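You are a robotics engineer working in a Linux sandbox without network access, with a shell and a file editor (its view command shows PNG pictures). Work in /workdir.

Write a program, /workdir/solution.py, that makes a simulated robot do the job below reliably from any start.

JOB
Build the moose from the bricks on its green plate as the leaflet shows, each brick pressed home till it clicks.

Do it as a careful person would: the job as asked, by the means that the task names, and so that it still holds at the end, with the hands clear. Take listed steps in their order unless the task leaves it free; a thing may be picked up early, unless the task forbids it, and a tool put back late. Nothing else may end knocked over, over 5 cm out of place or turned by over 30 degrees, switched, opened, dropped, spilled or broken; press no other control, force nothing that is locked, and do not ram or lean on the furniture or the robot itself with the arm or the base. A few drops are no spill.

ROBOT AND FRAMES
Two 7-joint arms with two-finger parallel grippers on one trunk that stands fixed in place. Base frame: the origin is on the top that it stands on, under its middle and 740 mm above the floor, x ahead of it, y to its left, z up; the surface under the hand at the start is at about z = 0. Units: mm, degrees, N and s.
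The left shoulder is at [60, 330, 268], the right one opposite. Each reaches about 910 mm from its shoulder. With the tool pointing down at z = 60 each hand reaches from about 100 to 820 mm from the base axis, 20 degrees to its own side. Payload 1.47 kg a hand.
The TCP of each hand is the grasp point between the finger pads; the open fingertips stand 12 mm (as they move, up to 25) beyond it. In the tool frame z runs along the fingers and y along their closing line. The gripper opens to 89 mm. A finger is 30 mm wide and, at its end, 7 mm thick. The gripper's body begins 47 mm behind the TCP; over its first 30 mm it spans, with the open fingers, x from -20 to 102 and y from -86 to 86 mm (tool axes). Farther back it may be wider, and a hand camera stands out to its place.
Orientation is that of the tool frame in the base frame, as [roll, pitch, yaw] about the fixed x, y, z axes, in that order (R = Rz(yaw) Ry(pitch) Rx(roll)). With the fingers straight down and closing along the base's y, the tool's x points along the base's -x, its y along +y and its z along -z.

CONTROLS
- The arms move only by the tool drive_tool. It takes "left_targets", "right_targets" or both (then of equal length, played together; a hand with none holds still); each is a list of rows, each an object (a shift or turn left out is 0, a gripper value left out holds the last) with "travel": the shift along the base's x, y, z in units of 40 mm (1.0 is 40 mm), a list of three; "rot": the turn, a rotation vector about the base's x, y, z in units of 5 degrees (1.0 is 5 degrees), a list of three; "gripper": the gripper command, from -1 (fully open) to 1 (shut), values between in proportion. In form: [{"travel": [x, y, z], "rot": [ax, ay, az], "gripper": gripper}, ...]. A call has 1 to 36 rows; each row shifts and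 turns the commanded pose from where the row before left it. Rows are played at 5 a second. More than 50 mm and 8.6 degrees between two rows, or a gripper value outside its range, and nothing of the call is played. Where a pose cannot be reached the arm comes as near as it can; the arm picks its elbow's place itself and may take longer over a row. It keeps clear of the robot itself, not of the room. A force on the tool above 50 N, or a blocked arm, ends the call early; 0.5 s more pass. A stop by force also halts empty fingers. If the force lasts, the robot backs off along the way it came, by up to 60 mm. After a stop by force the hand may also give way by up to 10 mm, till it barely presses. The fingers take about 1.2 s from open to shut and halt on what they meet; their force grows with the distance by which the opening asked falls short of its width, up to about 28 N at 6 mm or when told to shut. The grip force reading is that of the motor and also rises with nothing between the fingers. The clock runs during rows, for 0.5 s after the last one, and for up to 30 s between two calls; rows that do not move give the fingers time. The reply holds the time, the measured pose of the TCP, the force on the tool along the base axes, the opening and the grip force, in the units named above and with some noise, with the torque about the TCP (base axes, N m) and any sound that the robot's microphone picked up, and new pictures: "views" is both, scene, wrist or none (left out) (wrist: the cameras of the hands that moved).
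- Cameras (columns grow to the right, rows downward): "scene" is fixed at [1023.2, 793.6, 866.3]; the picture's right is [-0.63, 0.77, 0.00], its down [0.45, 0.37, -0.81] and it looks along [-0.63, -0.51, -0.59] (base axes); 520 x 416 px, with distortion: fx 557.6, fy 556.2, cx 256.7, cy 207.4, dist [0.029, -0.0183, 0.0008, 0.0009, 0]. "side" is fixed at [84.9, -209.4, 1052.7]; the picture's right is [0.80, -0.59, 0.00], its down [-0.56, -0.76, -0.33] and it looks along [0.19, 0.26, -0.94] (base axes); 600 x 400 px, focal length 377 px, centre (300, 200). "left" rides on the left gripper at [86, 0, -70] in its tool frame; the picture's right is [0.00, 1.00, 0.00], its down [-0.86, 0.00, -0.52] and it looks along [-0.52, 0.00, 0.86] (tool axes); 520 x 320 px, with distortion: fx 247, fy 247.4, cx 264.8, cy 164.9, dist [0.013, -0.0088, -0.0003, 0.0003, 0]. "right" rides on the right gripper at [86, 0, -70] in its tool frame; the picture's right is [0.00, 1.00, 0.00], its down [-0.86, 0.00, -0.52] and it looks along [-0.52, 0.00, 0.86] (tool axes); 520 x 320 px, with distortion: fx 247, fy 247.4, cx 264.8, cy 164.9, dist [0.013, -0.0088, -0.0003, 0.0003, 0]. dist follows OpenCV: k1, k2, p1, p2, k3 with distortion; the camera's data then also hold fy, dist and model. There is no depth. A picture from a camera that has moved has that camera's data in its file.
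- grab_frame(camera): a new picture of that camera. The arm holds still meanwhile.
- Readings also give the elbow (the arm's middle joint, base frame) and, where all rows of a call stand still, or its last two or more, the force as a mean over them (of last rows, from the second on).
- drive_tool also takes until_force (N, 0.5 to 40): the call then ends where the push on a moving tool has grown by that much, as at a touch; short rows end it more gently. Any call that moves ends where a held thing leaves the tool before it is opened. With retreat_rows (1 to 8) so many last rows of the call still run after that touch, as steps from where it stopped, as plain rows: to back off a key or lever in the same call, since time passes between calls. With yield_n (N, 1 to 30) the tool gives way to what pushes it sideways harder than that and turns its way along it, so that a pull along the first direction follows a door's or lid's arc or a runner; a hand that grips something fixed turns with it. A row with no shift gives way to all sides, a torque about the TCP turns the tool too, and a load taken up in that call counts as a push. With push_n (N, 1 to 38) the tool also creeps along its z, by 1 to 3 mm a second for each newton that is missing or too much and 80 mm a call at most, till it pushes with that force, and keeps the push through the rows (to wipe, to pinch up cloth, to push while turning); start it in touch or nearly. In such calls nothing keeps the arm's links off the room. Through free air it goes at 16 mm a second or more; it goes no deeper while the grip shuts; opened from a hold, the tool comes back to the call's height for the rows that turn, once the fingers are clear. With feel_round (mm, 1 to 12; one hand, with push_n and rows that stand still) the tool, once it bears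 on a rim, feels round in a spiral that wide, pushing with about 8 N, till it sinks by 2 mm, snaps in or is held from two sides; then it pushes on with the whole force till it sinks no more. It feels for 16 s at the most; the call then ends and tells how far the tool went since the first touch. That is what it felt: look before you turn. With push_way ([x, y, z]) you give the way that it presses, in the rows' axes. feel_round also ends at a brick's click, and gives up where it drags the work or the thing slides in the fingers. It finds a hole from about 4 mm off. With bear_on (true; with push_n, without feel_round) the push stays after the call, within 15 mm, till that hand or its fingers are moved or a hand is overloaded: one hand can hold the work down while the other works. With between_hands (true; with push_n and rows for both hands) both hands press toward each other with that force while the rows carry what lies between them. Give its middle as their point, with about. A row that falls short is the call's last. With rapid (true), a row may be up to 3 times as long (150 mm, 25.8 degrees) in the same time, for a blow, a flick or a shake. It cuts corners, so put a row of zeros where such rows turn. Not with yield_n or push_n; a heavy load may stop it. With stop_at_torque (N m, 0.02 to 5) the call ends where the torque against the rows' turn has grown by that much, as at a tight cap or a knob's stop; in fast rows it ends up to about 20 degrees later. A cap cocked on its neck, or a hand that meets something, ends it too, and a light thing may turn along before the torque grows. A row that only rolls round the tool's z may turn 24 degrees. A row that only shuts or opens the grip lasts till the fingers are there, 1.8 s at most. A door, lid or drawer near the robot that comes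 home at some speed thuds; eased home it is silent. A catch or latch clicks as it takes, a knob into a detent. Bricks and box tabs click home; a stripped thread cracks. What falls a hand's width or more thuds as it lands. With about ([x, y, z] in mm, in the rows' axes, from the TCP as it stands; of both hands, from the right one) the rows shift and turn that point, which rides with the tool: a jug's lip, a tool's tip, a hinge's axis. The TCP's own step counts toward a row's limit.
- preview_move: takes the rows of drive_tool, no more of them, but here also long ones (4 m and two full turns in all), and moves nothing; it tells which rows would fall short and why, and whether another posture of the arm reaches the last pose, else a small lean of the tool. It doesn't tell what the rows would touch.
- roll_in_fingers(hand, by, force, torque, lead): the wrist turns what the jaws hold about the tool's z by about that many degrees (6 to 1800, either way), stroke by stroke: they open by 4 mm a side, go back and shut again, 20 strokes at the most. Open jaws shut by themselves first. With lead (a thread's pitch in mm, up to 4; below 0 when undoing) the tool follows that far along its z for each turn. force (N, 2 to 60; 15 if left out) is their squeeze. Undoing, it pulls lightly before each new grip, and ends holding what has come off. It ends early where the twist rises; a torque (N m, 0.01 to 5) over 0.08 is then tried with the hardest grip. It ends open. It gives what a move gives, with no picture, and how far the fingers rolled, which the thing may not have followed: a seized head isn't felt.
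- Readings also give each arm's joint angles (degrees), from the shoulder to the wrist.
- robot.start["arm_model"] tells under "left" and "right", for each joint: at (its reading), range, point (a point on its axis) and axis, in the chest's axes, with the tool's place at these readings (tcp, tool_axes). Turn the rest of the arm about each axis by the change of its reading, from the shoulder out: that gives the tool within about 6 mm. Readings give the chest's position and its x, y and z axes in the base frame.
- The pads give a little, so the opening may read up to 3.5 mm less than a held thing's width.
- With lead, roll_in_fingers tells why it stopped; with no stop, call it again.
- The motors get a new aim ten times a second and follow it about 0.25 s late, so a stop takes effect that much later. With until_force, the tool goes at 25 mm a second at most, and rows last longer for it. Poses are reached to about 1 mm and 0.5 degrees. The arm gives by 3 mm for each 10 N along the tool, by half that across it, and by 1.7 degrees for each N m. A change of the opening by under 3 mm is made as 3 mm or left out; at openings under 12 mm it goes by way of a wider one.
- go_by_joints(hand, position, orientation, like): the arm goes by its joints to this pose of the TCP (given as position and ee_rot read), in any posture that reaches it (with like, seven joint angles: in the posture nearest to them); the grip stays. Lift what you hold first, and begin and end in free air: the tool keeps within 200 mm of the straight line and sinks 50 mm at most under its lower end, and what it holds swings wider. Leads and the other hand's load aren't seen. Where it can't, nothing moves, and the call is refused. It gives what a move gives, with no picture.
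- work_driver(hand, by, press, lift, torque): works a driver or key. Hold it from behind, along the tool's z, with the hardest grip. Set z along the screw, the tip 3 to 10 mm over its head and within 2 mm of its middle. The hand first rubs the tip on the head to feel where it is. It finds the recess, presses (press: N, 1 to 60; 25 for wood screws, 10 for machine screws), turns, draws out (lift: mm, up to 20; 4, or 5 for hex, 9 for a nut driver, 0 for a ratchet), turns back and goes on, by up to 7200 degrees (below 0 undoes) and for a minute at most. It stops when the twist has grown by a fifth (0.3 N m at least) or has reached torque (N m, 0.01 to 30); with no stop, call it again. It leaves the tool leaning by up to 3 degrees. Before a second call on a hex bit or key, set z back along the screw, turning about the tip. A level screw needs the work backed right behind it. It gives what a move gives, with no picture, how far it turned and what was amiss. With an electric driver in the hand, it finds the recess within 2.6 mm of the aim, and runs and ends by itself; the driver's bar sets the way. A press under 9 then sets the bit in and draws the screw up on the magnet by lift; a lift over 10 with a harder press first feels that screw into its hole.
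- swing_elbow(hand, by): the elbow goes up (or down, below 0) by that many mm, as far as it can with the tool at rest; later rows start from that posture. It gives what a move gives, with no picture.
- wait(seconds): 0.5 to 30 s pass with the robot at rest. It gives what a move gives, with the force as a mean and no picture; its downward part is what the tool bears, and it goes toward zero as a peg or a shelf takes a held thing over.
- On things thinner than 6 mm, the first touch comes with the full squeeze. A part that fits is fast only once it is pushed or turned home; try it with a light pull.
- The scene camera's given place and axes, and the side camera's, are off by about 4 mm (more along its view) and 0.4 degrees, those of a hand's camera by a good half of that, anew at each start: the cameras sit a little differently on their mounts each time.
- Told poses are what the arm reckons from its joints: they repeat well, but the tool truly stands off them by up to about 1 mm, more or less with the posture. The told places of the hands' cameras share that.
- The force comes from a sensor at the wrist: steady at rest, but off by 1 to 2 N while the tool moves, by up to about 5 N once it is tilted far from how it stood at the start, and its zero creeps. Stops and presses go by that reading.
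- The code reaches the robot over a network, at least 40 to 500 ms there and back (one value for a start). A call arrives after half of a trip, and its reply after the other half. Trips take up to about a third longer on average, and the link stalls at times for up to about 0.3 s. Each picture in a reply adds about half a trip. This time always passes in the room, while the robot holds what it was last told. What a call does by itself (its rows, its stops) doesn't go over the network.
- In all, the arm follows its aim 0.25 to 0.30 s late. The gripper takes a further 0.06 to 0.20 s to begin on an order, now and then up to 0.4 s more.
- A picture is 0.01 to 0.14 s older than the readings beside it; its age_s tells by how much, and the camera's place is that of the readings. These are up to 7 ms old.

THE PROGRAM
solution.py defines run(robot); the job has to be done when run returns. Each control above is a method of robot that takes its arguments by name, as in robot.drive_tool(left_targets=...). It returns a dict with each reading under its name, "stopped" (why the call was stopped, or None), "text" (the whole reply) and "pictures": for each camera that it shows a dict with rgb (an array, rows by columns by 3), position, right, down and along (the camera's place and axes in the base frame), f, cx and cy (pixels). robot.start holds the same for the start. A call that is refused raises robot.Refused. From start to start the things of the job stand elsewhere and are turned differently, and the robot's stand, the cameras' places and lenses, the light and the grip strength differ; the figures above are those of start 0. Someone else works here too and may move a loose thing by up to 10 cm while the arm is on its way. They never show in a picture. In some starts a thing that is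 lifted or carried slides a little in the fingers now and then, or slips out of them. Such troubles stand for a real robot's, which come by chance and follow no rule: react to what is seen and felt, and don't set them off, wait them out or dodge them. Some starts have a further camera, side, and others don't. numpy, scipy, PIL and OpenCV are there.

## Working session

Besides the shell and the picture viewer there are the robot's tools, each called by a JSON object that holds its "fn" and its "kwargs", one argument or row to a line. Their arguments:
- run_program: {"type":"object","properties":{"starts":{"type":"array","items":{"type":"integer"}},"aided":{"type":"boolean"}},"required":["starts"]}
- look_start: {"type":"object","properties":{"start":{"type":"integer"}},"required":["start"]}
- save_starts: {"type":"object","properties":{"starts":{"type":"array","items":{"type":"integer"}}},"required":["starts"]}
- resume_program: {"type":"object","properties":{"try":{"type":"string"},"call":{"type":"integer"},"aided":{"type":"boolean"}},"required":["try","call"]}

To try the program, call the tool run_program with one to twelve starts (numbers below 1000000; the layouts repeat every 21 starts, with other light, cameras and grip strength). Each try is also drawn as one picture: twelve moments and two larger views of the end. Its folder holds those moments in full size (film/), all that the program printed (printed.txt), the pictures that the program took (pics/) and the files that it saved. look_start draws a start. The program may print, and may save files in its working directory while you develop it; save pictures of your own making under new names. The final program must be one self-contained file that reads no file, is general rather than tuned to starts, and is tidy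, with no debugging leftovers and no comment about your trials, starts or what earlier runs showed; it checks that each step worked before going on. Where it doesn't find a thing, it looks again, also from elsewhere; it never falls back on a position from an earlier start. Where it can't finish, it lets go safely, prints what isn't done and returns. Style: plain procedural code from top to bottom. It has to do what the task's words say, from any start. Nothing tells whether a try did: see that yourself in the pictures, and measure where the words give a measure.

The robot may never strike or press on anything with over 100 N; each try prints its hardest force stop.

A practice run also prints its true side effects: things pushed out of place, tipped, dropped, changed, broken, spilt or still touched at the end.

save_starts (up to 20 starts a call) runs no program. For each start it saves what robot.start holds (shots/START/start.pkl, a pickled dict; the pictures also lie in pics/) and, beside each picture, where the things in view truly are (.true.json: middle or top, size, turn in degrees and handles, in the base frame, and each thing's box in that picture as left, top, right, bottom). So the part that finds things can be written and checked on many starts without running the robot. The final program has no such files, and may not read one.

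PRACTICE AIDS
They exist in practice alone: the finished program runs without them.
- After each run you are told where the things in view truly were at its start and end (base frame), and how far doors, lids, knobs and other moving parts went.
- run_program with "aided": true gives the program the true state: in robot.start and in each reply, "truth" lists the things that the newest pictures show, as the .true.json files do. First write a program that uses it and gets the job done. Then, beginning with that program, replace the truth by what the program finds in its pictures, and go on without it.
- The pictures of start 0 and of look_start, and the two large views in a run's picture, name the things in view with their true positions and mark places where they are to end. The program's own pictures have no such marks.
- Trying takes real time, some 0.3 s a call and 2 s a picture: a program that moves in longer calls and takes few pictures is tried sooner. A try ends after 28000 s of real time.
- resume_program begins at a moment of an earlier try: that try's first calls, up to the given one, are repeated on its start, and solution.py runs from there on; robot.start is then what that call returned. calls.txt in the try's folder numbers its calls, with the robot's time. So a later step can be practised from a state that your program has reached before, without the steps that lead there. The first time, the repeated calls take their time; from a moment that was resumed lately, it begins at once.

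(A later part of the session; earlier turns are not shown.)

{"fn": "run_program", "kwargs": {
  "starts": [83,74,67,51,54,55,56,57,58,59,60,61],
  "aided": true
}}

```text
start 83: the program ran to its end; ended at 1193 s after 812 calls; force stops 0; side effects: none; picture: runs/020_start83/film.png
truly, at the start (base frame, mm): green base plate middle [299.0, 37.0, 14.0], turned -176.0 degrees; grey two-by-two brick middle [269.0, 131.0, 21.0], turned -176.0 degrees; grey two-by-two brick middle [273.0, -388.0, 21.0], turned -110.0 degrees; white two-by-two brick middle [395.0, -125.0, 21.0], turned -27.0 degrees; brown two-by-two brick middle [418.0, 169.0, 21.0], turned -130.0 degrees; brown two-by-two brick middle [291.0, -55.0, 21.0], turned -99.0 degrees; white two-by-two brick middle [455.0, 303.0, 21.0], turned 103.0 degrees; brown two-by-six brick middle [234.0, 422.0, 21.0], turned 90.0 degrees; yellow two-by-two brick middle [194.0, 212.0, 19.0], turned -122.0 degrees; brown two-by-three brick middle [355.0, 267.0, 21.0], turned 36.0 degrees; brown two-by-four brick middle [237.0, -88.0, 21.0], turned 81.0 degrees; brown two-by-two sloped brick middle [418.0, 447.0, 17.0], turned -1.0 degrees; brown two-by-four brick middle [358.0, -397.0, 21.0], turned 50.0 degrees; brown two-by-two brick middle [340.0, 452.0, 17.0], turned -40.0 degrees; black two-by-three sloped brick middle [448.0, -337.0, 21.0], turned 50.0 degrees; beige two-by-six building plate middle [98.0, -87.0, 5.0], turned 70.0 degrees
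truly, at the end (base frame, mm): green base plate middle [305.0, 34.0, 14.0], turned -174.0 degrees; grey two-by-two brick middle [323.0, 20.0, 27.0], turned -174.0 degrees; grey two-by-two brick middle [259.0, 14.0, 27.0], turned -84.0 degrees; white two-by-two brick middle [366.0, 72.0, 46.0], turned 6.0 degrees; brown two-by-two brick middle [323.0, 20.0, 46.0], turned -174.0 degrees; brown two-by-two brick middle [259.0, 14.0, 46.0], turned -84.0 degrees; white two-by-two brick middle [366.0, 72.0, 27.0], turned 96.0 degrees; brown two-by-six brick middle [291.0, 17.0, 66.0], turned 6.0 degrees; yellow two-by-two brick middle [366.0, 72.0, 66.0], turned -84.0 degrees; brown two-by-three brick middle [267.0, 14.0, 85.0], turned 6.0 degrees; brown two-by-four brick middle [339.0, 22.0, 104.0], turned -174.0 degrees; brown two-by-two sloped brick middle [291.0, 17.0, 104.0], turned -174.0 degrees; brown two-by-four brick middle [323.0, 20.0, 85.0], turned 6.0 degrees; brown two-by-two brick middle [323.0, 20.0, 123.0], turned 6.0 degrees; black two-by-three sloped brick middle [363.0, 24.0, 123.0], turned 6.0 degrees; beige two-by-six building plate middle [323.0, 20.0, 136.0], turned 95.0 degrees
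END built 19 joints 19 clock 1193.1 real 2140 cpu 96 MB 266

start 74: the program ran to its end; ended at 1584 s after 1038 calls; force stops 0; side effects: none; picture: runs/020_start74/film.png
truly, at the start (base frame, mm): green base plate middle [270.0, 21.0, 14.0], turned -69.0 degrees; grey two-by-two brick middle [61.0, 223.0, 12.0], turned 28.0 degrees; grey two-by-two brick middle [87.0, -153.0, 12.0], turned 61.0 degrees; white two-by-two brick middle [314.0, -232.0, 21.0], turned 150.0 degrees; brown two-by-two brick middle [388.0, -27.0, 21.0], turned -120.0 degrees; brown two-by-two brick middle [198.0, -225.0, 21.0], turned -144.0 degrees; white two-by-two brick middle [345.0, 246.0, 21.0], turned 46.0 degrees; brown two-by-six brick middle [86.0, 33.0, 12.0], turned -89.0 degrees; yellow two-by-two brick middle [22.0, 91.0, 12.0], turned -7.0 degrees; brown two-by-three brick middle [245.0, 420.0, 18.0], turned 150.0 degrees; brown two-by-four brick middle [217.0, -381.0, 21.0], turned 49.0 degrees; brown two-by-two sloped brick middle [311.0, 354.0, 21.0], turned -92.0 degrees; brown two-by-four brick middle [386.0, -246.0, 21.0], turned -176.0 degrees; brown two-by-two brick middle [260.0, 272.0, 21.0], turned -20.0 degrees; black two-by-three sloped brick middle [331.0, -408.0, 21.0], turned 23.0 degrees; beige two-by-six building plate middle [276.0, -303.0, 14.0], turned -164.0 degrees
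truly, at the end (base frame, mm): green base plate middle [340.0, 36.0, 14.0], turned -98.0 degrees; grey two-by-two brick middle [358.0, 50.0, 27.0], turned -98.0 degrees; grey two-by-two brick middle [349.0, -13.0, 27.0], turned 82.0 degrees; white two-by-two brick middle [318.0, 104.0, 27.0], turned 172.0 degrees; brown two-by-two brick middle [349.0, -13.0, 46.0], turned 172.0 degrees; brown two-by-two brick middle [358.0, 50.0, 123.0], turned 172.0 degrees; white two-by-two brick middle [318.0, 104.0, 46.0], turned -8.0 degrees; brown two-by-six brick middle [353.0, 18.0, 66.0], turned -98.0 degrees; yellow two-by-two brick middle [318.0, 104.0, 66.0], turned -8.0 degrees; brown two-by-three brick middle [350.0, -5.0, 85.0], turned 82.0 degrees; brown two-by-four brick middle [358.0, 50.0, 85.0], turned 82.0 degrees; brown two-by-two sloped brick middle [353.0, 18.0, 104.0], turned -98.0 degrees; brown two-by-four brick middle [360.0, 66.0, 104.0], turned -98.0 degrees; brown two-by-two brick middle [358.0, 50.0, 46.0], turned -99.0 degrees; black two-by-three sloped brick middle [364.0, 90.0, 123.0], turned 82.0 degrees; beige two-by-six building plate middle [358.0, 50.0, 136.0], turned 171.0 degrees
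END built 19 joints 19 clock 1584.0 real 2525 cpu 144 MB 266

start 67: the program ran to its end; ended at 1999 s after 937 calls; force stops 1, the hardest at 56 N; side effects: none; picture: runs/020_start67/film.png
truly, at the start (base frame, mm): green base plate middle [318.0, 68.0, 14.0], turned 169.0 degrees; grey two-by-two brick middle [92.0, 63.0, 12.0], turned -124.0 degrees; grey two-by-two brick middle [163.0, 142.0, 12.0], turned 98.0 degrees; white two-by-two brick middle [408.0, -107.0, 21.0], turned 45.0 degrees; brown two-by-two brick middle [357.0, 213.0, 21.0], turned -90.0 degrees; brown two-by-two brick middle [145.0, -45.0, 12.0], turned -127.0 degrees; white two-by-two brick middle [435.0, 402.0, 21.0], turned 35.0 degrees; brown two-by-six brick middle [296.0, 374.0, 21.0], turned -89.0 degrees; yellow two-by-two brick middle [226.0, 347.0, 21.0], turned 35.0 degrees; brown two-by-three brick middle [226.0, 206.0, 21.0], turned 162.0 degrees; brown two-by-four brick middle [135.0, -203.0, 12.0], turned -94.0 degrees; brown two-by-two sloped brick middle [357.0, 338.0, 21.0], turned -175.0 degrees; brown two-by-four brick middle [405.0, -208.0, 21.0], turned -144.0 degrees; brown two-by-two brick middle [139.0, 200.0, 12.0], turned 39.0 degrees; black two-by-three sloped brick middle [376.0, -310.0, 21.0], turned -78.0 degrees; beige two-by-six building plate middle [300.0, -381.0, 14.0], turned 105.0 degrees
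truly, at the end (base frame, mm): green base plate middle [317.0, 73.0, 14.0], turned 169.0 degrees; grey two-by-two brick middle [304.0, 92.0, 27.0], turned -101.0 degrees; grey two-by-two brick middle [367.0, 80.0, 27.0], turned 79.0 degrees; white two-by-two brick middle [248.0, 54.0, 27.0], turned 79.0 degrees; brown two-by-two brick middle [367.0, 80.0, 46.0], turned -101.0 degrees; brown two-by-two brick middle [304.0, 92.0, 123.0], turned -101.0 degrees; white two-by-two brick middle [248.0, 54.0, 46.0], turned -11.0 degrees; brown two-by-six brick middle [335.0, 86.0, 66.0], turned 169.0 degrees; yellow two-by-two brick middle [248.0, 54.0, 66.0], turned -11.0 degrees; brown two-by-three brick middle [359.0, 81.0, 85.0], turned 169.0 degrees; brown two-by-four brick middle [288.0, 95.0, 104.0], turned -11.0 degrees; brown two-by-two sloped brick middle [335.0, 86.0, 104.0], turned -11.0 degrees; brown two-by-four brick middle [304.0, 92.0, 85.0], turned 169.0 degrees; brown two-by-two brick middle [304.0, 92.0, 46.0], turned -11.0 degrees; black two-by-three sloped brick middle [265.0, 100.0, 123.0], turned 169.0 degrees; beige two-by-six building plate middle [304.0, 92.0, 136.0], turned 79.0 degrees
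Not done: the brown slope piece is not on the model.
Not done: the beige slope piece is not on the model.
Not done: the beige round piece is not on the model.
Not done: the beige round piece is not on the model.
Not done: 1 of the pieces on the model did not click.
END built 15 joints 14 clock 1998.8 real 2887 cpu 268 MB 294

start 51: the program ran to its end; ended at 1237 s after 755 calls; force stops 0; side effects: none; picture: runs/020_start51/film.png
truly, at the start (base frame, mm): green base plate middle [348.0, -73.0, 14.0], turned 91.0 degrees; grey two-by-two brick middle [217.0, -161.0, 21.0], turned 74.0 degrees; grey two-by-two brick middle [32.0, -221.0, 12.0], turned 118.0 degrees; white two-by-two brick middle [435.0, -205.0, 21.0], turned -23.0 degrees; brown two-by-two brick middle [435.0, 81.0, 21.0], turned 51.0 degrees; brown two-by-two brick middle [213.0, -401.0, 21.0], turned -59.0 degrees; white two-by-two brick middle [460.0, 162.0, 21.0], turned 23.0 degrees; brown two-by-six brick middle [272.0, 376.0, 18.0], turned -30.0 degrees; yellow two-by-two brick middle [135.0, -75.0, 12.0], turned 70.0 degrees; brown two-by-three brick middle [253.0, 8.0, 21.0], turned -106.0 degrees; brown two-by-four brick middle [125.0, -201.0, 12.0], turned -57.0 degrees; brown two-by-two sloped brick middle [451.0, 336.0, 21.0], turned 178.0 degrees; brown two-by-four brick middle [371.0, -472.0, 21.0], turned 84.0 degrees; brown two-by-two brick middle [294.0, 73.0, 21.0], turned 176.0 degrees; black two-by-three sloped brick middle [379.0, -315.0, 21.0], turned 120.0 degrees; beige two-by-six building plate middle [344.0, -390.0, 14.0], turned 2.0 degrees
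truly, at the end (base frame, mm): green base plate middle [345.0, -77.0, 14.0], turned 90.0 degrees; grey two-by-two brick middle [361.0, -61.0, 27.0], turned 90.0 degrees; grey two-by-two brick middle [361.0, -125.0, 27.0], turned 0.0 degrees; white two-by-two brick middle [314.0, -13.0, 27.0], turned 0.0 degrees; brown two-by-two brick middle [361.0, -125.0, 46.0], turned 0.0 degrees; brown two-by-two brick middle [362.0, -61.0, 123.0], turned 0.0 degrees; white two-by-two brick middle [314.0, -13.0, 46.0], turned 0.0 degrees; brown two-by-six brick middle [361.0, -93.0, 66.0], turned -90.0 degrees; yellow two-by-two brick middle [314.0, -13.0, 66.0], turned 90.0 degrees; brown two-by-three brick middle [361.0, -117.0, 85.0], turned -90.0 degrees; brown two-by-four brick middle [362.0, -45.0, 104.0], turned -90.0 degrees; brown two-by-two sloped brick middle [362.0, -93.0, 104.0], turned -90.0 degrees; brown two-by-four brick middle [362.0, -61.0, 85.0], turned -90.0 degrees; brown two-by-two brick middle [362.0, -61.0, 46.0], turned 180.0 degrees; black two-by-three sloped brick middle [362.0, -21.0, 123.0], turned 90.0 degrees; beige two-by-six building plate middle [362.0, -61.0, 136.0], turned 0.0 degrees
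END built 19 joints 19 clock 1237.2 real 2114 cpu 82 MB 266

start 54: the program ran to its end; ended at 1117 s after 712 calls; force stops 0; side effects: none; picture: runs/020_start54/film.png
truly, at the start (base frame, mm): green base plate middle [348.0, -23.0, 14.0], turned 91.0 degrees; grey two-by-two brick middle [124.0, 197.0, 12.0], turned 73.0 degrees; grey two-by-two brick middle [186.0, -273.0, 17.0], turned -142.0 degrees; white two-by-two brick middle [460.0, -222.0, 21.0], turned -63.0 degrees; brown two-by-two brick middle [389.0, 165.0, 21.0], turned 128.0 degrees; brown two-by-two brick middle [244.0, -35.0, 21.0], turned 34.0 degrees; white two-by-two brick middle [410.0, 320.0, 21.0], turned -179.0 degrees; brown two-by-six brick middle [275.0, 356.0, 21.0], turned 170.0 degrees; yellow two-by-two brick middle [255.0, 24.0, 21.0], turned 99.0 degrees; brown two-by-three brick middle [215.0, 129.0, 21.0], turned -141.0 degrees; brown two-by-four brick middle [215.0, -103.0, 21.0], turned 4.0 degrees; brown two-by-two sloped brick middle [426.0, 418.0, 19.0], turned -148.0 degrees; brown two-by-four brick middle [358.0, -251.0, 21.0], turned 93.0 degrees; brown two-by-two brick middle [189.0, 394.0, 17.0], turned -18.0 degrees; black two-by-three sloped brick middle [407.0, -336.0, 21.0], turned -89.0 degrees; beige two-by-six building plate middle [275.0, -281.0, 14.0], turned -70.0 degrees
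truly, at the end (base frame, mm): green base plate middle [344.0, -23.0, 14.0], turned 91.0 degrees; grey two-by-two brick middle [361.0, -71.0, 27.0], turned 91.0 degrees; grey two-by-two brick middle [360.0, -7.0, 27.0], turned 91.0 degrees; white two-by-two brick middle [311.0, 40.0, 27.0], turned 1.0 degrees; brown two-by-two brick middle [361.0, -71.0, 46.0], turned 91.0 degrees; brown two-by-two brick middle [360.0, -7.0, 46.0], turned 1.0 degrees; white two-by-two brick middle [311.0, 40.0, 46.0], turned 91.0 degrees; brown two-by-six brick middle [361.0, -39.0, 66.0], turned 91.0 degrees; yellow two-by-two brick middle [311.0, 40.0, 66.0], turned 91.0 degrees; brown two-by-three brick middle [361.0, -63.0, 85.0], turned -89.0 degrees; brown two-by-four brick middle [360.0, 9.0, 104.0], turned 91.0 degrees; brown two-by-two sloped brick middle [361.0, -39.0, 104.0], turned -89.0 degrees; brown two-by-four brick middle [360.0, -7.0, 85.0], turned 91.0 degrees; brown two-by-two brick middle [360.0, -7.0, 123.0], turned 1.0 degrees; black two-by-three sloped brick middle [359.0, 33.0, 123.0], turned 91.0 degrees; beige two-by-six building plate middle [360.0, -7.0, 136.0], turned 1.0 degrees
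END built 19 joints 19 clock 1117.2 real 1972 cpu 100 MB 266

start 55: the program ran to its end; ended at 1688 s after 1150 calls; force stops 0; side effects: none; picture: runs/020_start55/film.png
truly, at the start (base frame, mm): green base plate middle [348.0, -73.0, 14.0], turned 91.0 degrees; grey two-by-two brick middle [106.0, 53.0, 12.0], turned -55.0 degrees; grey two-by-two brick middle [254.0, -345.0, 21.0], turned -18.0 degrees; white two-by-two brick middle [375.0, -225.0, 21.0], turned 6.0 degrees; brown two-by-two brick middle [406.0, 56.0, 21.0], turned 108.0 degrees; brown two-by-two brick middle [280.0, -417.0, 21.0], turned 159.0 degrees; white two-by-two brick middle [448.0, 175.0, 21.0], turned 98.0 degrees; brown two-by-six brick middle [26.0, 209.0, 12.0], turned 6.0 degrees; yellow two-by-two brick middle [217.0, -136.0, 21.0], turned 90.0 degrees; brown two-by-three brick middle [349.0, 317.0, 21.0], turned -52.0 degrees; brown two-by-four brick middle [76.0, -152.0, 12.0], turned 24.0 degrees; brown two-by-two sloped brick middle [417.0, 324.0, 21.0], turned 57.0 degrees; brown two-by-four brick middle [456.0, -334.0, 21.0], turned 177.0 degrees; brown two-by-two brick middle [157.0, 144.0, 12.0], turned 163.0 degrees; black two-by-three sloped brick middle [423.0, -412.0, 21.0], turned 103.0 degrees; beige two-by-six building plate middle [193.0, -73.0, 13.0], turned 156.0 degrees
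truly, at the end (base frame, mm): green base plate middle [349.0, -68.0, 14.0], turned 96.0 degrees; grey two-by-two brick middle [364.0, -51.0, 27.0], turned -84.0 degrees; grey two-by-two brick middle [370.0, -114.0, 27.0], turned 6.0 degrees; white two-by-two brick middle [311.0, -8.0, 27.0], turned 6.0 degrees; brown two-by-two brick middle [370.0, -114.0, 46.0], turned 96.0 degrees; brown two-by-two brick middle [364.0, -51.0, 46.0], turned -174.0 degrees; white two-by-two brick middle [311.0, -8.0, 46.0], turned 96.0 degrees; brown two-by-six brick middle [367.0, -83.0, 66.0], turned 96.0 degrees; yellow two-by-two brick middle [311.0, -8.0, 66.0], turned 96.0 degrees; brown two-by-three brick middle [369.0, -106.0, 85.0], turned -84.0 degrees; brown two-by-four brick middle [361.0, -35.0, 104.0], turned -84.0 degrees; brown two-by-two sloped brick middle [366.0, -83.0, 104.0], turned -84.0 degrees; brown two-by-four brick middle [363.0, -51.0, 85.0], turned -84.0 degrees; brown two-by-two brick middle [363.0, -51.0, 123.0], turned 96.0 degrees; black two-by-three sloped brick middle [359.0, -11.0, 123.0], turned 96.0 degrees; beige two-by-six building plate middle [363.0, -51.0, 136.0], turned -174.0 degrees
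END built 19 joints 19 clock 1687.7 real 2749 cpu 93 MB 266

start 56: the program ran to its end; ended at 1030 s after 728 calls; force stops 0; side effects: none; picture: runs/020_start56/film.png
truly, at the start (base frame, mm): green base plate middle [348.0, 27.0, 14.0], turned 91.0 degrees; grey two-by-two brick middle [229.0, 160.0, 21.0], turned 156.0 degrees; grey two-by-two brick middle [245.0, 0.0, 21.0], turned 131.0 degrees; white two-by-two brick middle [386.0, -142.0, 21.0], turned -36.0 degrees; brown two-by-two brick middle [451.0, -16.0, 21.0], turned -19.0 degrees; brown two-by-two brick middle [77.0, -42.0, 12.0], turned 38.0 degrees; white two-by-two brick middle [375.0, 293.0, 21.0], turned 43.0 degrees; brown two-by-six brick middle [287.0, 473.0, 19.0], turned 128.0 degrees; yellow two-by-two brick middle [148.0, 204.0, 12.0], turned 88.0 degrees; brown two-by-three brick middle [102.0, 47.0, 12.0], turned -61.0 degrees; brown two-by-four brick middle [188.0, -227.0, 19.0], turned 21.0 degrees; brown two-by-two sloped brick middle [437.0, 455.0, 21.0], turned -90.0 degrees; brown two-by-four brick middle [368.0, -376.0, 21.0], turned 97.0 degrees; brown two-by-two brick middle [193.0, 424.0, 19.0], turned -139.0 degrees; black two-by-three sloped brick middle [432.0, -318.0, 21.0], turned -3.0 degrees; beige two-by-six building plate middle [235.0, -314.0, 14.0], turned 94.0 degrees
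truly, at the end (base frame, mm): green base plate middle [345.0, 24.0, 14.0], turned 92.0 degrees; grey two-by-two brick middle [363.0, -23.0, 27.0], turned 92.0 degrees; grey two-by-two brick middle [360.0, 41.0, 27.0], turned 92.0 degrees; white two-by-two brick middle [310.0, 87.0, 27.0], turned 2.0 degrees; brown two-by-two brick middle [363.0, -23.0, 46.0], turned 2.0 degrees; brown two-by-two brick middle [360.0, 41.0, 46.0], turned -178.0 degrees; white two-by-two brick middle [310.0, 87.0, 46.0], turned 2.0 degrees; brown two-by-six brick middle [361.0, 9.0, 66.0], turned 92.0 degrees; yellow two-by-two brick middle [310.0, 87.0, 66.0], turned 2.0 degrees; brown two-by-three brick middle [362.0, -15.0, 85.0], turned 92.0 degrees; brown two-by-four brick middle [359.0, 57.0, 104.0], turned 92.0 degrees; brown two-by-two sloped brick middle [361.0, 9.0, 104.0], turned -88.0 degrees; brown two-by-four brick middle [360.0, 41.0, 85.0], turned -88.0 degrees; brown two-by-two brick middle [360.0, 41.0, 123.0], turned -178.0 degrees; black two-by-three sloped brick middle [358.0, 81.0, 123.0], turned 92.0 degrees; beige two-by-six building plate middle [360.0, 41.0, 136.0], turned -178.0 degrees
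END built 19 joints 19 clock 1029.5 real 1871 cpu 101 MB 267

start 57: the program ran to its end; ended at 1726 s after 585 calls; force stops 0; side effects: none; picture: runs/020_start57/film.png
truly, at the start (base frame, mm): green base plate middle [196.0, -115.0, 14.0], turned -173.0 degrees; grey two-by-two brick middle [328.0, 66.0, 21.0], turned 154.0 degrees; grey two-by-two brick middle [271.0, -16.0, 21.0], turned 46.0 degrees; white two-by-two brick middle [457.0, 54.0, 21.0], turned -35.0 degrees; brown two-by-two brick middle [423.0, 123.0, 21.0], turned 40.0 degrees; brown two-by-two brick middle [69.0, -68.0, 12.0], turned -25.0 degrees; white two-by-two brick middle [447.0, 303.0, 21.0], turned 8.0 degrees; brown two-by-six brick middle [233.0, 276.0, 21.0], turned 83.0 degrees; yellow two-by-two brick middle [259.0, 42.0, 21.0], turned 4.0 degrees; brown two-by-three brick middle [26.0, 171.0, 12.0], turned 20.0 degrees; brown two-by-four brick middle [141.0, -20.0, 12.0], turned 7.0 degrees; brown two-by-two sloped brick middle [366.0, 258.0, 21.0], turned -155.0 degrees; brown two-by-four brick middle [424.0, -389.0, 21.0], turned -48.0 degrees; brown two-by-two brick middle [58.0, 82.0, 12.0], turned 133.0 degrees; black two-by-three sloped brick middle [372.0, -296.0, 21.0], turned 10.0 degrees; beige two-by-six building plate middle [214.0, -357.0, 14.0], turned -168.0 degrees
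truly, at the end (base frame, mm): green base plate middle [193.0, -114.0, 14.0], turned -175.0 degrees; grey two-by-two brick middle [145.0, -134.0, 22.0], turned 95.0 degrees; grey two-by-two brick middle [209.0, -128.0, 28.0], turned 5.0 degrees; white two-by-two brick middle [486.0, 123.0, 21.0], turned -35.0 degrees; brown two-by-two brick middle [138.0, -131.0, 44.0], turned 5.0 degrees; brown two-by-two brick middle [69.0, -68.0, 12.0], turned -25.0 degrees; white two-by-two brick middle [251.0, -76.0, 34.0], turned -85.0 degrees; brown two-by-six brick middle [233.0, 276.0, 21.0], turned 83.0 degrees; yellow two-by-two brick middle [259.0, 42.0, 21.0], turned 4.0 degrees; brown two-by-three brick middle [26.0, 171.0, 12.0], turned 20.0 degrees; brown two-by-four brick middle [141.0, -20.0, 12.0], turned 7.0 degrees; brown two-by-two sloped brick middle [366.0, 258.0, 21.0], turned -155.0 degrees; brown two-by-four brick middle [424.0, -389.0, 21.0], turned -48.0 degrees; brown two-by-two brick middle [58.0, 82.0, 12.0], turned 133.0 degrees; black two-by-three sloped brick middle [372.0, -296.0, 21.0], turned 10.0 degrees; beige two-by-six building plate middle [214.0, -357.0, 14.0], turned -168.0 degrees
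Not done: the grey 2x2 piece is not on the model.
Not done: the brown 2x2 piece is not on the model.
Not done: the brown 2x2 piece is not on the model.
Not done: the white 2x2 piece is not on the model.
Not done: the brown 2x6 piece is not on the model.
Not done: the yellow 2x2 piece is not on the model.
Not done: the brown 2x3 piece is not on the model.
Not done: the brown 2x4 piece is not on the model.
Not done: the brown slope piece is not on the model.
Not done: the brown 2x4 piece is not on the model.
Not done: the brown 2x2 piece is not on the model.
Not done: the black long slope piece is not on the model.
Not done: the beige flat piece is not on the model.
Not done: the beige slope piece is not on the model.
Not done: the beige slope piece is not on the model.
Not done: the beige round piece is not on the model.
Not done: the beige round piece is not on the model.
END built 2 joints 2 clock 1725.4 real 2539 cpu 431 MB 290

start 58: the program ran to its end; ended at 1613 s after 1043 calls; force stops 1, the hardest at 52 N; side effects: none; picture: runs/020_start58/film.png
truly, at the start (base frame, mm): green base plate middle [298.0, -223.0, 14.0], turned 91.0 degrees; grey two-by-two brick middle [181.0, -151.0, 21.0], turned -28.0 degrees; grey two-by-two brick middle [71.0, -115.0, 12.0], turned -126.0 degrees; white two-by-two brick middle [301.0, -407.0, 21.0], turned 68.0 degrees; brown two-by-two brick middle [362.0, -80.0, 21.0], turned -139.0 degrees; brown two-by-two brick middle [93.0, -246.0, 12.0], turned -121.0 degrees; white two-by-two brick middle [368.0, 61.0, 21.0], turned 2.0 degrees; brown two-by-six brick middle [7.0, 148.0, 12.0], turned 38.0 degrees; yellow two-by-two brick middle [129.0, 103.0, 16.0], turned -109.0 degrees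; brown two-by-three brick middle [199.0, -86.0, 21.0], turned 123.0 degrees; brown two-by-four brick middle [178.0, -596.0, 21.0], turned 31.0 degrees; brown two-by-two sloped brick middle [346.0, 162.0, 21.0], turned 127.0 degrees; brown two-by-four brick middle [394.0, -553.0, 21.0], turned -178.0 degrees; brown two-by-two brick middle [192.0, -234.0, 21.0], turned -170.0 degrees; black two-by-three sloped brick middle [406.0, -497.0, 21.0], turned -32.0 degrees; beige two-by-six building plate middle [22.0, -453.0, 5.0], turned -65.0 degrees
truly, at the end (base frame, mm): green base plate middle [302.0, -221.0, 14.0], turned 88.0 degrees; grey two-by-two brick middle [318.0, -205.0, 27.0], turned -92.0 degrees; grey two-by-two brick middle [316.0, -269.0, 27.0], turned 178.0 degrees; white two-by-two brick middle [272.0, -156.0, 46.0], turned 88.0 degrees; brown two-by-two brick middle [318.0, -205.0, 123.0], turned 178.0 degrees; brown two-by-two brick middle [316.0, -269.0, 46.0], turned 88.0 degrees; white two-by-two brick middle [272.0, -156.0, 27.0], turned -2.0 degrees; brown two-by-six brick middle [317.0, -237.0, 66.0], turned 88.0 degrees; yellow two-by-two brick middle [272.0, -156.0, 66.0], turned -92.0 degrees; brown two-by-three brick middle [316.0, -261.0, 85.0], turned 88.0 degrees; brown two-by-four brick middle [319.0, -189.0, 104.0], turned 88.0 degrees; brown two-by-two sloped brick middle [317.0, -237.0, 104.0], turned -92.0 degrees; brown two-by-four brick middle [318.0, -205.0, 85.0], turned -92.0 degrees; brown two-by-two brick middle [318.0, -205.0, 46.0], turned 178.0 degrees; black two-by-three sloped brick middle [320.0, -165.0, 123.0], turned 88.0 degrees; beige two-by-six building plate middle [318.0, -205.0, 136.0], turned -2.0 degrees
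END built 19 joints 19 clock 1612.9 real 2925 cpu 98 MB 266

start 59: the program ran to its end; ended at 990 s after 613 calls; force stops 0; side effects: none; picture: runs/020_start59/film.png
truly, at the start (base frame, mm): green base plate middle [348.0, 127.0, 14.0], turned 91.0 degrees; grey two-by-two brick middle [208.0, 68.0, 21.0], turned -103.0 degrees; grey two-by-two brick middle [240.0, -256.0, 21.0], turned 144.0 degrees; white two-by-two brick middle [446.0, 53.0, 21.0], turned -175.0 degrees; brown two-by-two brick middle [422.0, 264.0, 21.0], turned -27.0 degrees; brown two-by-two brick middle [186.0, -115.0, 17.0], turned 37.0 degrees; white two-by-two brick middle [431.0, 363.0, 21.0], turned -73.0 degrees; brown two-by-six brick middle [85.0, 450.0, 12.0], turned 163.0 degrees; yellow two-by-two brick middle [344.0, 299.0, 21.0], turned 43.0 degrees; brown two-by-three brick middle [100.0, 196.0, 12.0], turned 172.0 degrees; brown two-by-four brick middle [77.0, 95.0, 12.0], turned 62.0 degrees; brown two-by-two sloped brick middle [382.0, 371.0, 21.0], turned -84.0 degrees; brown two-by-four brick middle [456.0, -176.0, 21.0], turned -152.0 degrees; brown two-by-two brick middle [186.0, 387.0, 17.0], turned -119.0 degrees; black two-by-three sloped brick middle [376.0, -177.0, 21.0], turned 107.0 degrees; beige two-by-six building plate middle [271.0, -79.0, 14.0], turned -175.0 degrees
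truly, at the end (base frame, mm): green base plate middle [350.0, 126.0, 14.0], turned 92.0 degrees; grey two-by-two brick middle [365.0, 143.0, 27.0], turned -88.0 degrees; grey two-by-two brick middle [367.0, 79.0, 27.0], turned -178.0 degrees; white two-by-two brick middle [315.0, 189.0, 27.0], turned -178.0 degrees; brown two-by-two brick middle [367.0, 79.0, 46.0], turned -88.0 degrees; brown two-by-two brick middle [365.0, 143.0, 46.0], turned 2.0 degrees; white two-by-two brick middle [315.0, 189.0, 46.0], turned -88.0 degrees; brown two-by-six brick middle [366.0, 111.0, 66.0], turned 92.0 degrees; yellow two-by-two brick middle [315.0, 189.0, 66.0], turned 2.0 degrees; brown two-by-three brick middle [367.0, 87.0, 85.0], turned -88.0 degrees; brown two-by-four brick middle [365.0, 159.0, 104.0], turned 92.0 degrees; brown two-by-two sloped brick middle [366.0, 111.0, 104.0], turned -88.0 degrees; brown two-by-four brick middle [365.0, 143.0, 85.0], turned -88.0 degrees; brown two-by-two brick middle [365.0, 143.0, 123.0], turned -178.0 degrees; black two-by-three sloped brick middle [364.0, 183.0, 123.0], turned 92.0 degrees; beige two-by-six building plate middle [365.0, 143.0, 136.0], turned -178.0 degrees
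END built 19 joints 19 clock 990.1 real 1819 cpu 83 MB 266

start 60: the program ran to its end; ended at 1410 s after 657 calls; force stops 1, the hardest at 50 N; side effects: moose on the floor; moose on the floor; moose on the floor; moose on the floor; moose on the floor; moose on the floor; picture: runs/020_start60/film.png
truly, at the start (base frame, mm): green base plate middle [325.0, -49.0, 14.0], turned 110.0 degrees; grey two-by-two brick middle [213.0, 68.0, 21.0], turned 165.0 degrees; grey two-by-two brick middle [60.0, -181.0, 12.0], turned 127.0 degrees; white two-by-two brick middle [447.0, -220.0, 21.0], turned -111.0 degrees; brown two-by-two brick middle [457.0, 26.0, 21.0], turned 30.0 degrees; brown two-by-two brick middle [119.0, -62.0, 12.0], turned 172.0 degrees; white two-by-two brick middle [374.0, 168.0, 21.0], turned -175.0 degrees; brown two-by-six brick middle [80.0, 72.0, 12.0], turned 98.0 degrees; yellow two-by-two brick middle [253.0, 346.0, 21.0], turned -168.0 degrees; brown two-by-three brick middle [227.0, 204.0, 21.0], turned -72.0 degrees; brown two-by-four brick middle [183.0, -5.0, 18.0], turned -166.0 degrees; brown two-by-two sloped brick middle [461.0, 322.0, 21.0], turned -16.0 degrees; brown two-by-four brick middle [457.0, -341.0, 21.0], turned -54.0 degrees; brown two-by-two brick middle [208.0, -102.0, 21.0], turned -7.0 degrees; black two-by-three sloped brick middle [378.0, -355.0, 21.0], turned -177.0 degrees; beige two-by-six building plate middle [208.0, -417.0, 14.0], turned -19.0 degrees
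truly, at the end (base frame, mm): green base plate middle [0.0, 566.0, -708.0], turned -12.0 degrees; grey two-by-two brick middle [-42.0, 596.0, -708.0], turned -12.0 degrees; grey two-by-two brick middle [21.0, 583.0, -708.0], turned -102.0 degrees; white two-by-two brick middle [5.0, 740.0, -724.0], turned 133.0 degrees; brown two-by-two brick middle [24.0, 595.0, -723.0], turned 78.0 degrees; brown two-by-two brick middle [119.0, -62.0, 12.0], turned 172.0 degrees; white two-by-two brick middle [19.0, 753.0, -724.0], turned -47.0 degrees; brown two-by-six brick middle [-203.0, 507.0, -724.0], turned 136.0 degrees; yellow two-by-two brick middle [33.0, 766.0, -724.0], turned -47.0 degrees; brown two-by-three brick middle [-199.0, 476.0, -724.0], turned -44.0 degrees; brown two-by-four brick middle [-241.0, 513.0, -724.0], turned 135.0 degrees; brown two-by-two sloped brick middle [-244.0, 488.0, -724.0], turned -45.0 degrees; brown two-by-four brick middle [80.0, 438.0, 12.0], turned -33.0 degrees; brown two-by-two brick middle [-40.0, 608.0, -723.0], turned 168.0 degrees; black two-by-three sloped brick middle [378.0, -355.0, 21.0], turned -177.0 degrees; beige two-by-six building plate middle [208.0, -417.0, 14.0], turned -19.0 degrees
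Not done: the brown 2x4 piece is not on the model.
Not done: the brown 2x2 piece is not on the model.
Not done: the black long slope piece is not on the model.
Not done: the beige flat piece is not on the model.
Not done: the beige slope piece is not on the model.
Not done: the beige slope piece is not on the model.
Not done: the beige round piece is not on the model.
Not done: the beige round piece is not on the model.
Not done: 5 of the pieces on the model did not click.
END built 11 joints 6 clock 1410.0 real 2412 cpu 205 MB 283

start 61: the program ran to its end; ended at 1002 s after 618 calls; force stops 0; side effects: none; picture: runs/020_start61/film.png
truly, at the start (base frame, mm): green base plate middle [321.0, -92.0, 14.0], turned -135.0 degrees; grey two-by-two brick middle [273.0, 45.0, 21.0], turned -21.0 degrees; grey two-by-two brick middle [157.0, -189.0, 12.0], turned -5.0 degrees; white two-by-two brick middle [444.0, 20.0, 21.0], turned 113.0 degrees; brown two-by-two brick middle [390.0, 79.0, 21.0], turned 21.0 degrees; brown two-by-two brick middle [213.0, -226.0, 21.0], turned 155.0 degrees; white two-by-two brick middle [377.0, 211.0, 21.0], turned -169.0 degrees; brown two-by-six brick middle [326.0, 314.0, 21.0], turned 145.0 degrees; yellow two-by-two brick middle [223.0, 109.0, 21.0], turned -97.0 degrees; brown two-by-three brick middle [66.0, 131.0, 12.0], turned 163.0 degrees; brown two-by-four brick middle [109.0, -44.0, 12.0], turned -63.0 degrees; brown two-by-two sloped brick middle [439.0, 254.0, 21.0], turned 35.0 degrees; brown two-by-four brick middle [385.0, -469.0, 21.0], turned -106.0 degrees; brown two-by-two brick middle [108.0, 32.0, 12.0], turned -78.0 degrees; black two-by-three sloped brick middle [406.0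, -323.0, 21.0], turned 144.0 degrees; beige two-by-six building plate middle [302.0, -336.0, 14.0], turned -98.0 degrees
truly, at the end (base frame, mm): green base plate middle [325.0, -91.0, 14.0], turned -132.0 degrees; grey two-by-two brick middle [304.0, -138.0, 27.0], turned -42.0 degrees; grey two-by-two brick middle [347.0, -90.0, 27.0], turned 48.0 degrees; white two-by-two brick middle [355.0, -33.0, 27.0], turned 138.0 degrees; brown two-by-two brick middle [304.0, -138.0, 46.0], turned 48.0 degrees; brown two-by-two brick middle [347.0, -90.0, 46.0], turned 138.0 degrees; white two-by-two brick middle [343.0, -22.0, 46.0], turned 138.0 degrees; brown two-by-six brick middle [326.0, -114.0, 66.0], turned 48.0 degrees; yellow two-by-two brick middle [343.0, -22.0, 66.0], turned -132.0 degrees; brown two-by-three brick middle [310.0, -131.0, 85.0], turned 48.0 degrees; brown two-by-four brick middle [347.0, -90.0, 85.0], turned -132.0 degrees; brown two-by-two sloped brick middle [326.0, -113.0, 104.0], turned -132.0 degrees; brown two-by-four brick middle [358.0, -78.0, 104.0], turned 48.0 degrees; brown two-by-two brick middle [347.0, -90.0, 123.0], turned -42.0 degrees; black two-by-three sloped brick middle [374.0, -60.0, 123.0], turned 48.0 degrees; beige two-by-six building plate middle [347.0, -89.0, 136.0], turned -42.0 degrees
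END built 19 joints 19 clock 1002.2 real 1675 cpu 83 MB 267
```

```bash
cd /workdir/runs && awk '/^10 brown/{p=1} p' 020_start60/log.txt | head -70 | cut -c1-250
```

```text
10 brown slope [462. 322. 9.] left -2.6 t 615.3 1083
  seen [-0.4 -0. -0. -0. -0. 0.2] 0.34 33 v66 err [0.1, 0.2, -0.3] 0.3 False ['slope 33', 'long slope 28']
  load [-0.1 0.1 -0.2 -0. 0.5 0. ] [ 0.15 0.02 0.04 -0.06 -0.4 -0.38 -0.01 -0. ]
  model [ 0.8 0.1 1. -0.4 -0.3 -0.1] 0.10 [ 0.21 0.06 -0.02 -0.11 -0.09] v67 err [-0.4, 1.5, 1.3] 0.5
  sought [-4.2 14.4 -0. -0. -0.1 -0.4] [ 0.1 0.12 -0.03 -0.17] v67
  push 3.0/9 0.5/9 CLICK at [0.2 0. ] drift [-0.4 -0.2] [ 0.4 -1.2]
11 brown 2x4 [ 457. -341. 9.] right -1.5 t 648.9 1128
  seen [-0.4 0.3 -0.2 -0. -0. -0.1] 0.47 86 v68 err [-0.5, 0.0, -0.5] 0.3 False ['2x4 85', '2x3 54']
  load [ 0.3 0.3 0.1 0. -0.2 -0. ] 0.32
  model [-1.7 -5.6 0. -0. -0. -3.6] -0.06 [-0.08 -0.28 0.03 -0.23 -0.16] v69 err [-7.0, 10.2, 0.3] -3.4
  sought [ 5.7 -15.3 0.2 0. 0. 0.2] [ 0.44 0.13 0.02 -0.04] v69 err [0.4, 0.5, 0.5] 0.4
  stopped right stopped in row 3 (right hand): the force on the tool changed by as much as was asked; the  [ 0.3 0.4 15.1 0.2 -0. 0.2]
11 brown 2x4 [315. 170. 9.] right -0.8 t 685.1 1176
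  seen [ 0.4 -0.1 -0. -0. 0. -0.4] 0.38 69 v70 err [-0.0, -0.3, -0.3] -0.4 False ['2x4 69', '2x3 50']
  load [-0.7 0.1 1. 0. -3.4 0. ] 0.35
  model [ 0. -0.3 -0.2 0. 0. 0.2] 0.45  v71 err [0.4, -0.8, 0.1] 0.6
  stopped right stopped in row 3 (right hand): the force on the tool changed by as much as was asked; the  [-0.2 -0.3 14.9 -0.3 0.1 0.3]
11 brown 2x4 [315. 170. 9.] left -0.7 t 722.2 1223
  seen [ 0.5 1.8 -0.1 0. -0. -0.2] 0.35 64 v72 err [-0.3, -0.0, -0.4] -0.2 False ['2x4 64', '2x3 46']
  load [-0.4 0.5 -0.2 0. -0.1 -0. ] [ 0.2 -0.16 0.08 -0.06 -0.32 -0.28 -0.17 -0.25]
  model [-0.4 0.5 0.4 -0. 0.1 -0.6] 0.18 [ 0.25 0.08 0.02 -0.2 -0.21] v73 err [-0.0, 0.7, 0.7] -0.0
  stopped left stopped in row 3 (left hand): the force on the tool changed by as much as was asked; the c [ 0. 0.1 15.4 -0.1 -0.2 0.3]
11 brown 2x4 [315. 170. 9.] left -2.2 t 754.7 1266
  seen [ 0.9 0.2 -0.2 0. -0. -0.5] 0.36 66 v74 err [-0.2, -0.3, -0.5] -0.5 False ['2x4 66', '2x3 49']
  load [-0.2 0.5 -0.1 0. 0.1 0. ] [ 0.22 -0.07 0.1 -0.05 -0.27 -0.27 -0.18 -0.22]
  model [ 0.3 -0.8 -0.1 -0. 0. 0.1] 0.14 [ 0.21 0.07 0.01 -0.2 -0.21] v75 err [0.3, -0.1, 0.2] 0.1
  sought [ 0.3 -0.8 -0.1 -0. 0. 0.1] [ 0.14 0.13 -0.08 -0.15] v75 err [0.3, -0.1, 0.2] 0.1
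  stopped left stopped in row 3 (left hand): the force on the tool changed by as much as was asked; the c [-0.4 0.2 14.9 0.2 -0.2 0.1]
11 brown 2x4 [315. 170. 9.] right 0.4 t 790.2 1312
  seen [ 0.9 0.2 0.1 0. 0. -0.5] 0.39 71 v76 err [0.3, -0.0, -0.2] -0.5 False ['2x4 72', '2x3 51']
  load [-0.2 0.1 -0.1 0. -0.4 -0. ] 0.33
  model [ 1.3 -2. -0.1 -0. -0. 0.3] 0.43  v77 err [0.6, -0.1, 0.2] 0.4
  stopped right stopped in row 3 (right hand): the force on the tool changed by as much as was asked; the  [ 0. 0.5 15.3 0.1 -0.1 -0.2]
11 brown 2x4 [316. 170. 9.] left -0.4 t 833.0 1363
  seen [-1.1 -0.3 -0.2 0. -0. 0.5] 0.28 51 v78 err [0.5, -0.3, -0.5] 0.5 False ['2x4 52', '2x3 38']
  load [-0.5 0.3 -0.4 0. -0.4 0. ] [ 0.22 -0.22 0.1 -0.07 -0.31 -0.27 -0.18 -0.22]
  model [ 0.2 0.5 -0. -0. 0.1 -0.5] 0.18 [ 0.25 0.1 0.03 -0.2 -0.2 ] v79 err [-0.1, 0.4, 0.3] -0.1
  stopped left stopped in row 3 (left hand): the force on the tool changed by as much as was asked; the c [-0.2 -0.3 15. 0.1 0. 0.1]
   ['heard: click, pop', 'stops so far: 1, the hardest at 50 N', 'stopped in row 6 (left hand): the force on the tool passed its limit at 50 N (the readings are from after the stop); the commanded pose is now the measured one']
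  stopped left stopped in row 6 (left hand): the force on the tool passed its limit at 50 N (the readings [ 26.2 -98.2 67.1 -1.1 -1.8 -20.9]
   ['heard: thud', 'stops so far: 1, the hardest at 50 N']
  model [ 0.2 -0.5 -0.9 0. 0. 0.1] -0.23 [-0.23 -0.23 -0.23 -0.24 -0.23] v107
  sought [-78. 56.8 -0.1 0.2 -0. -20.4] [-0.21 -0.23 -0.24 -0.22 -0.16 -0.17 -0.17 -0.17 -0.17 -0.17 -0.17 -0.18] v107
  loose 6 [('round', [-43, 463, 0], 1.0, 0.2), ('slope', [-57, 224, 0], 1.0, 0.09), ('slope', [-59, 427, 0], 1.0, 0.09), ('slope', [-59, -405, 0], 1.0, 0.07)] missing [11]
   ['heard: pop, click, pop, click, click', 'stops so far: 1, the hardest at 50 N']
  missed left [ 5.7 -5.5 17.3 -0.8 -0.3 0.3] ['heard: pop, click, pop, click, click', 'stops so far: 1, the hardest at 50 N']
   ['heard: pop, click', 'stops so far: 1, the hardest at 50 N']
  missed left [ -4.8 5.9 -18.1 -0.6 1.1 0.1] ['heard: pop, click', 'stops so far: 1, the hardest at 50 N']
  park by joints left every row is in reach
  model [-0.4 -0.5 -0.2 -0. -0. 0.6] -0.22 [-0.22 -0.22 -0.23 -0.23 -0.22] v135
  sought [-80.2 40.4 -1.1 -0.1 -0.5 -17.8] [-0.2 -0.2 -0.23 -0.23 -0.16 -0.16 -0.17 -0.16 -0.18 -0.17 -0.18 -0.18] v135
  loose 7 [('2x4', [-81, 448, 0], 1.0, 0.25), ('round', [-63, 439, 8], -0.0, 0.18), ('slope', [-59, -407, 0], 1.0, 0.08), ('round', [198, -381, 3], 0.4, 0.11)] missing []
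   ['heard: pop, click', 'stops so far: 1, the hardest at 50 N']
  missed left [ 3.7 -5.1 17.3 -0.4 0.2 -0.2] ['heard: pop, click', 'stops so far: 1, the hardest at 50 N']
11 brown 2x4 [-81. 448. 0.] left 3.9 t 1047.2 2041
   ['heard: pop, click, pop, pop, pop, pop, pop, pop, thud, thud, thud, thud', 'stops so far: 1, the hardest at 50 N']
  missed left [ -3.6 5.1 -17.8 -0.3 -0.4 -0.1] ['heard: pop, click, pop, pop, pop, pop, pop, pop, thud, thud, thud, thud', 'stops so far: 1, the hardest at 50 N']
  model [-1.7 1.3 -0. -0. -0. -0.8] -0.19 [-0.18 -0.17 -0.19 -0.21 -0.21] v136
  sought [20.9 24.7 0.2 0. -0. -2.4] [-0.17 -0.14 -0.15 -0.17] v136
  model [ 0.6 0.2 0.6 -0. 0. -0.2] -0.24 [-0.24 -0.24 -0.24 -0.24 -0.21] v139
  sought [-56.4 -31.2 1.2 0.1 0.2 67.7] [-0.19 -0.2 -0.2 -0.2 -0.19 -0.19 -0.19 -0.18 -0.18 -0.18 -0.19 -0.17] v139
  model [-0.3 -2.8 -0. 0. 0. -0.8] -0.24 [-0.26 -0.24 -0.23 -0.26 -0.23] v140
  sought [ 13.7 -16.6 0. 0. -0. -12.9] [-0.13 -0.13 -0.14 -0.12] v140
  model [ 0.3 0.2 0.3 -0. 0. -0.7] -0.24 [-0.24 -0.24 -0.23 -0.25 -0.21] v143
  sought [-50.3 -2.3 -0.1 -0.2 -0.1 86. ] [-0.19 -0.19 -0.2 -0.19 -0.18 -0.21 -0.2 -0.23 -0.15 -0.21 -0.21 -0.21] v143
  model [-1.8 2.4 0. -0. -0. 0.6] -0.24 [-0.23 -0.23 -0.22 -0.29 -0.24] v144
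  sought [ 2.4 -21.1 -0. 0. -0. -13.3] [-0.14 -0.15 -0.17 -0.19] v144
  model [0.2 0.4 0.6 0. 0. 0.3] -0.24 [-0.24 -0.23 -0.23 -0.25 -0.21] v147
  sought [-51.9 -4.7 -0.3 -0.4 -0.1 85.6] [-0.2 -0.2 -0.2 -0.19 -0.19 -0.2 -0.22 -0.22 -0.15 -0.17 -0.21 -0.21] v147
  model [ 0.5 0.8 1. -0. 0. -0.1] -0.23 [-0.23 -0.23 -0.23 -0.25 -0.21] v150
```

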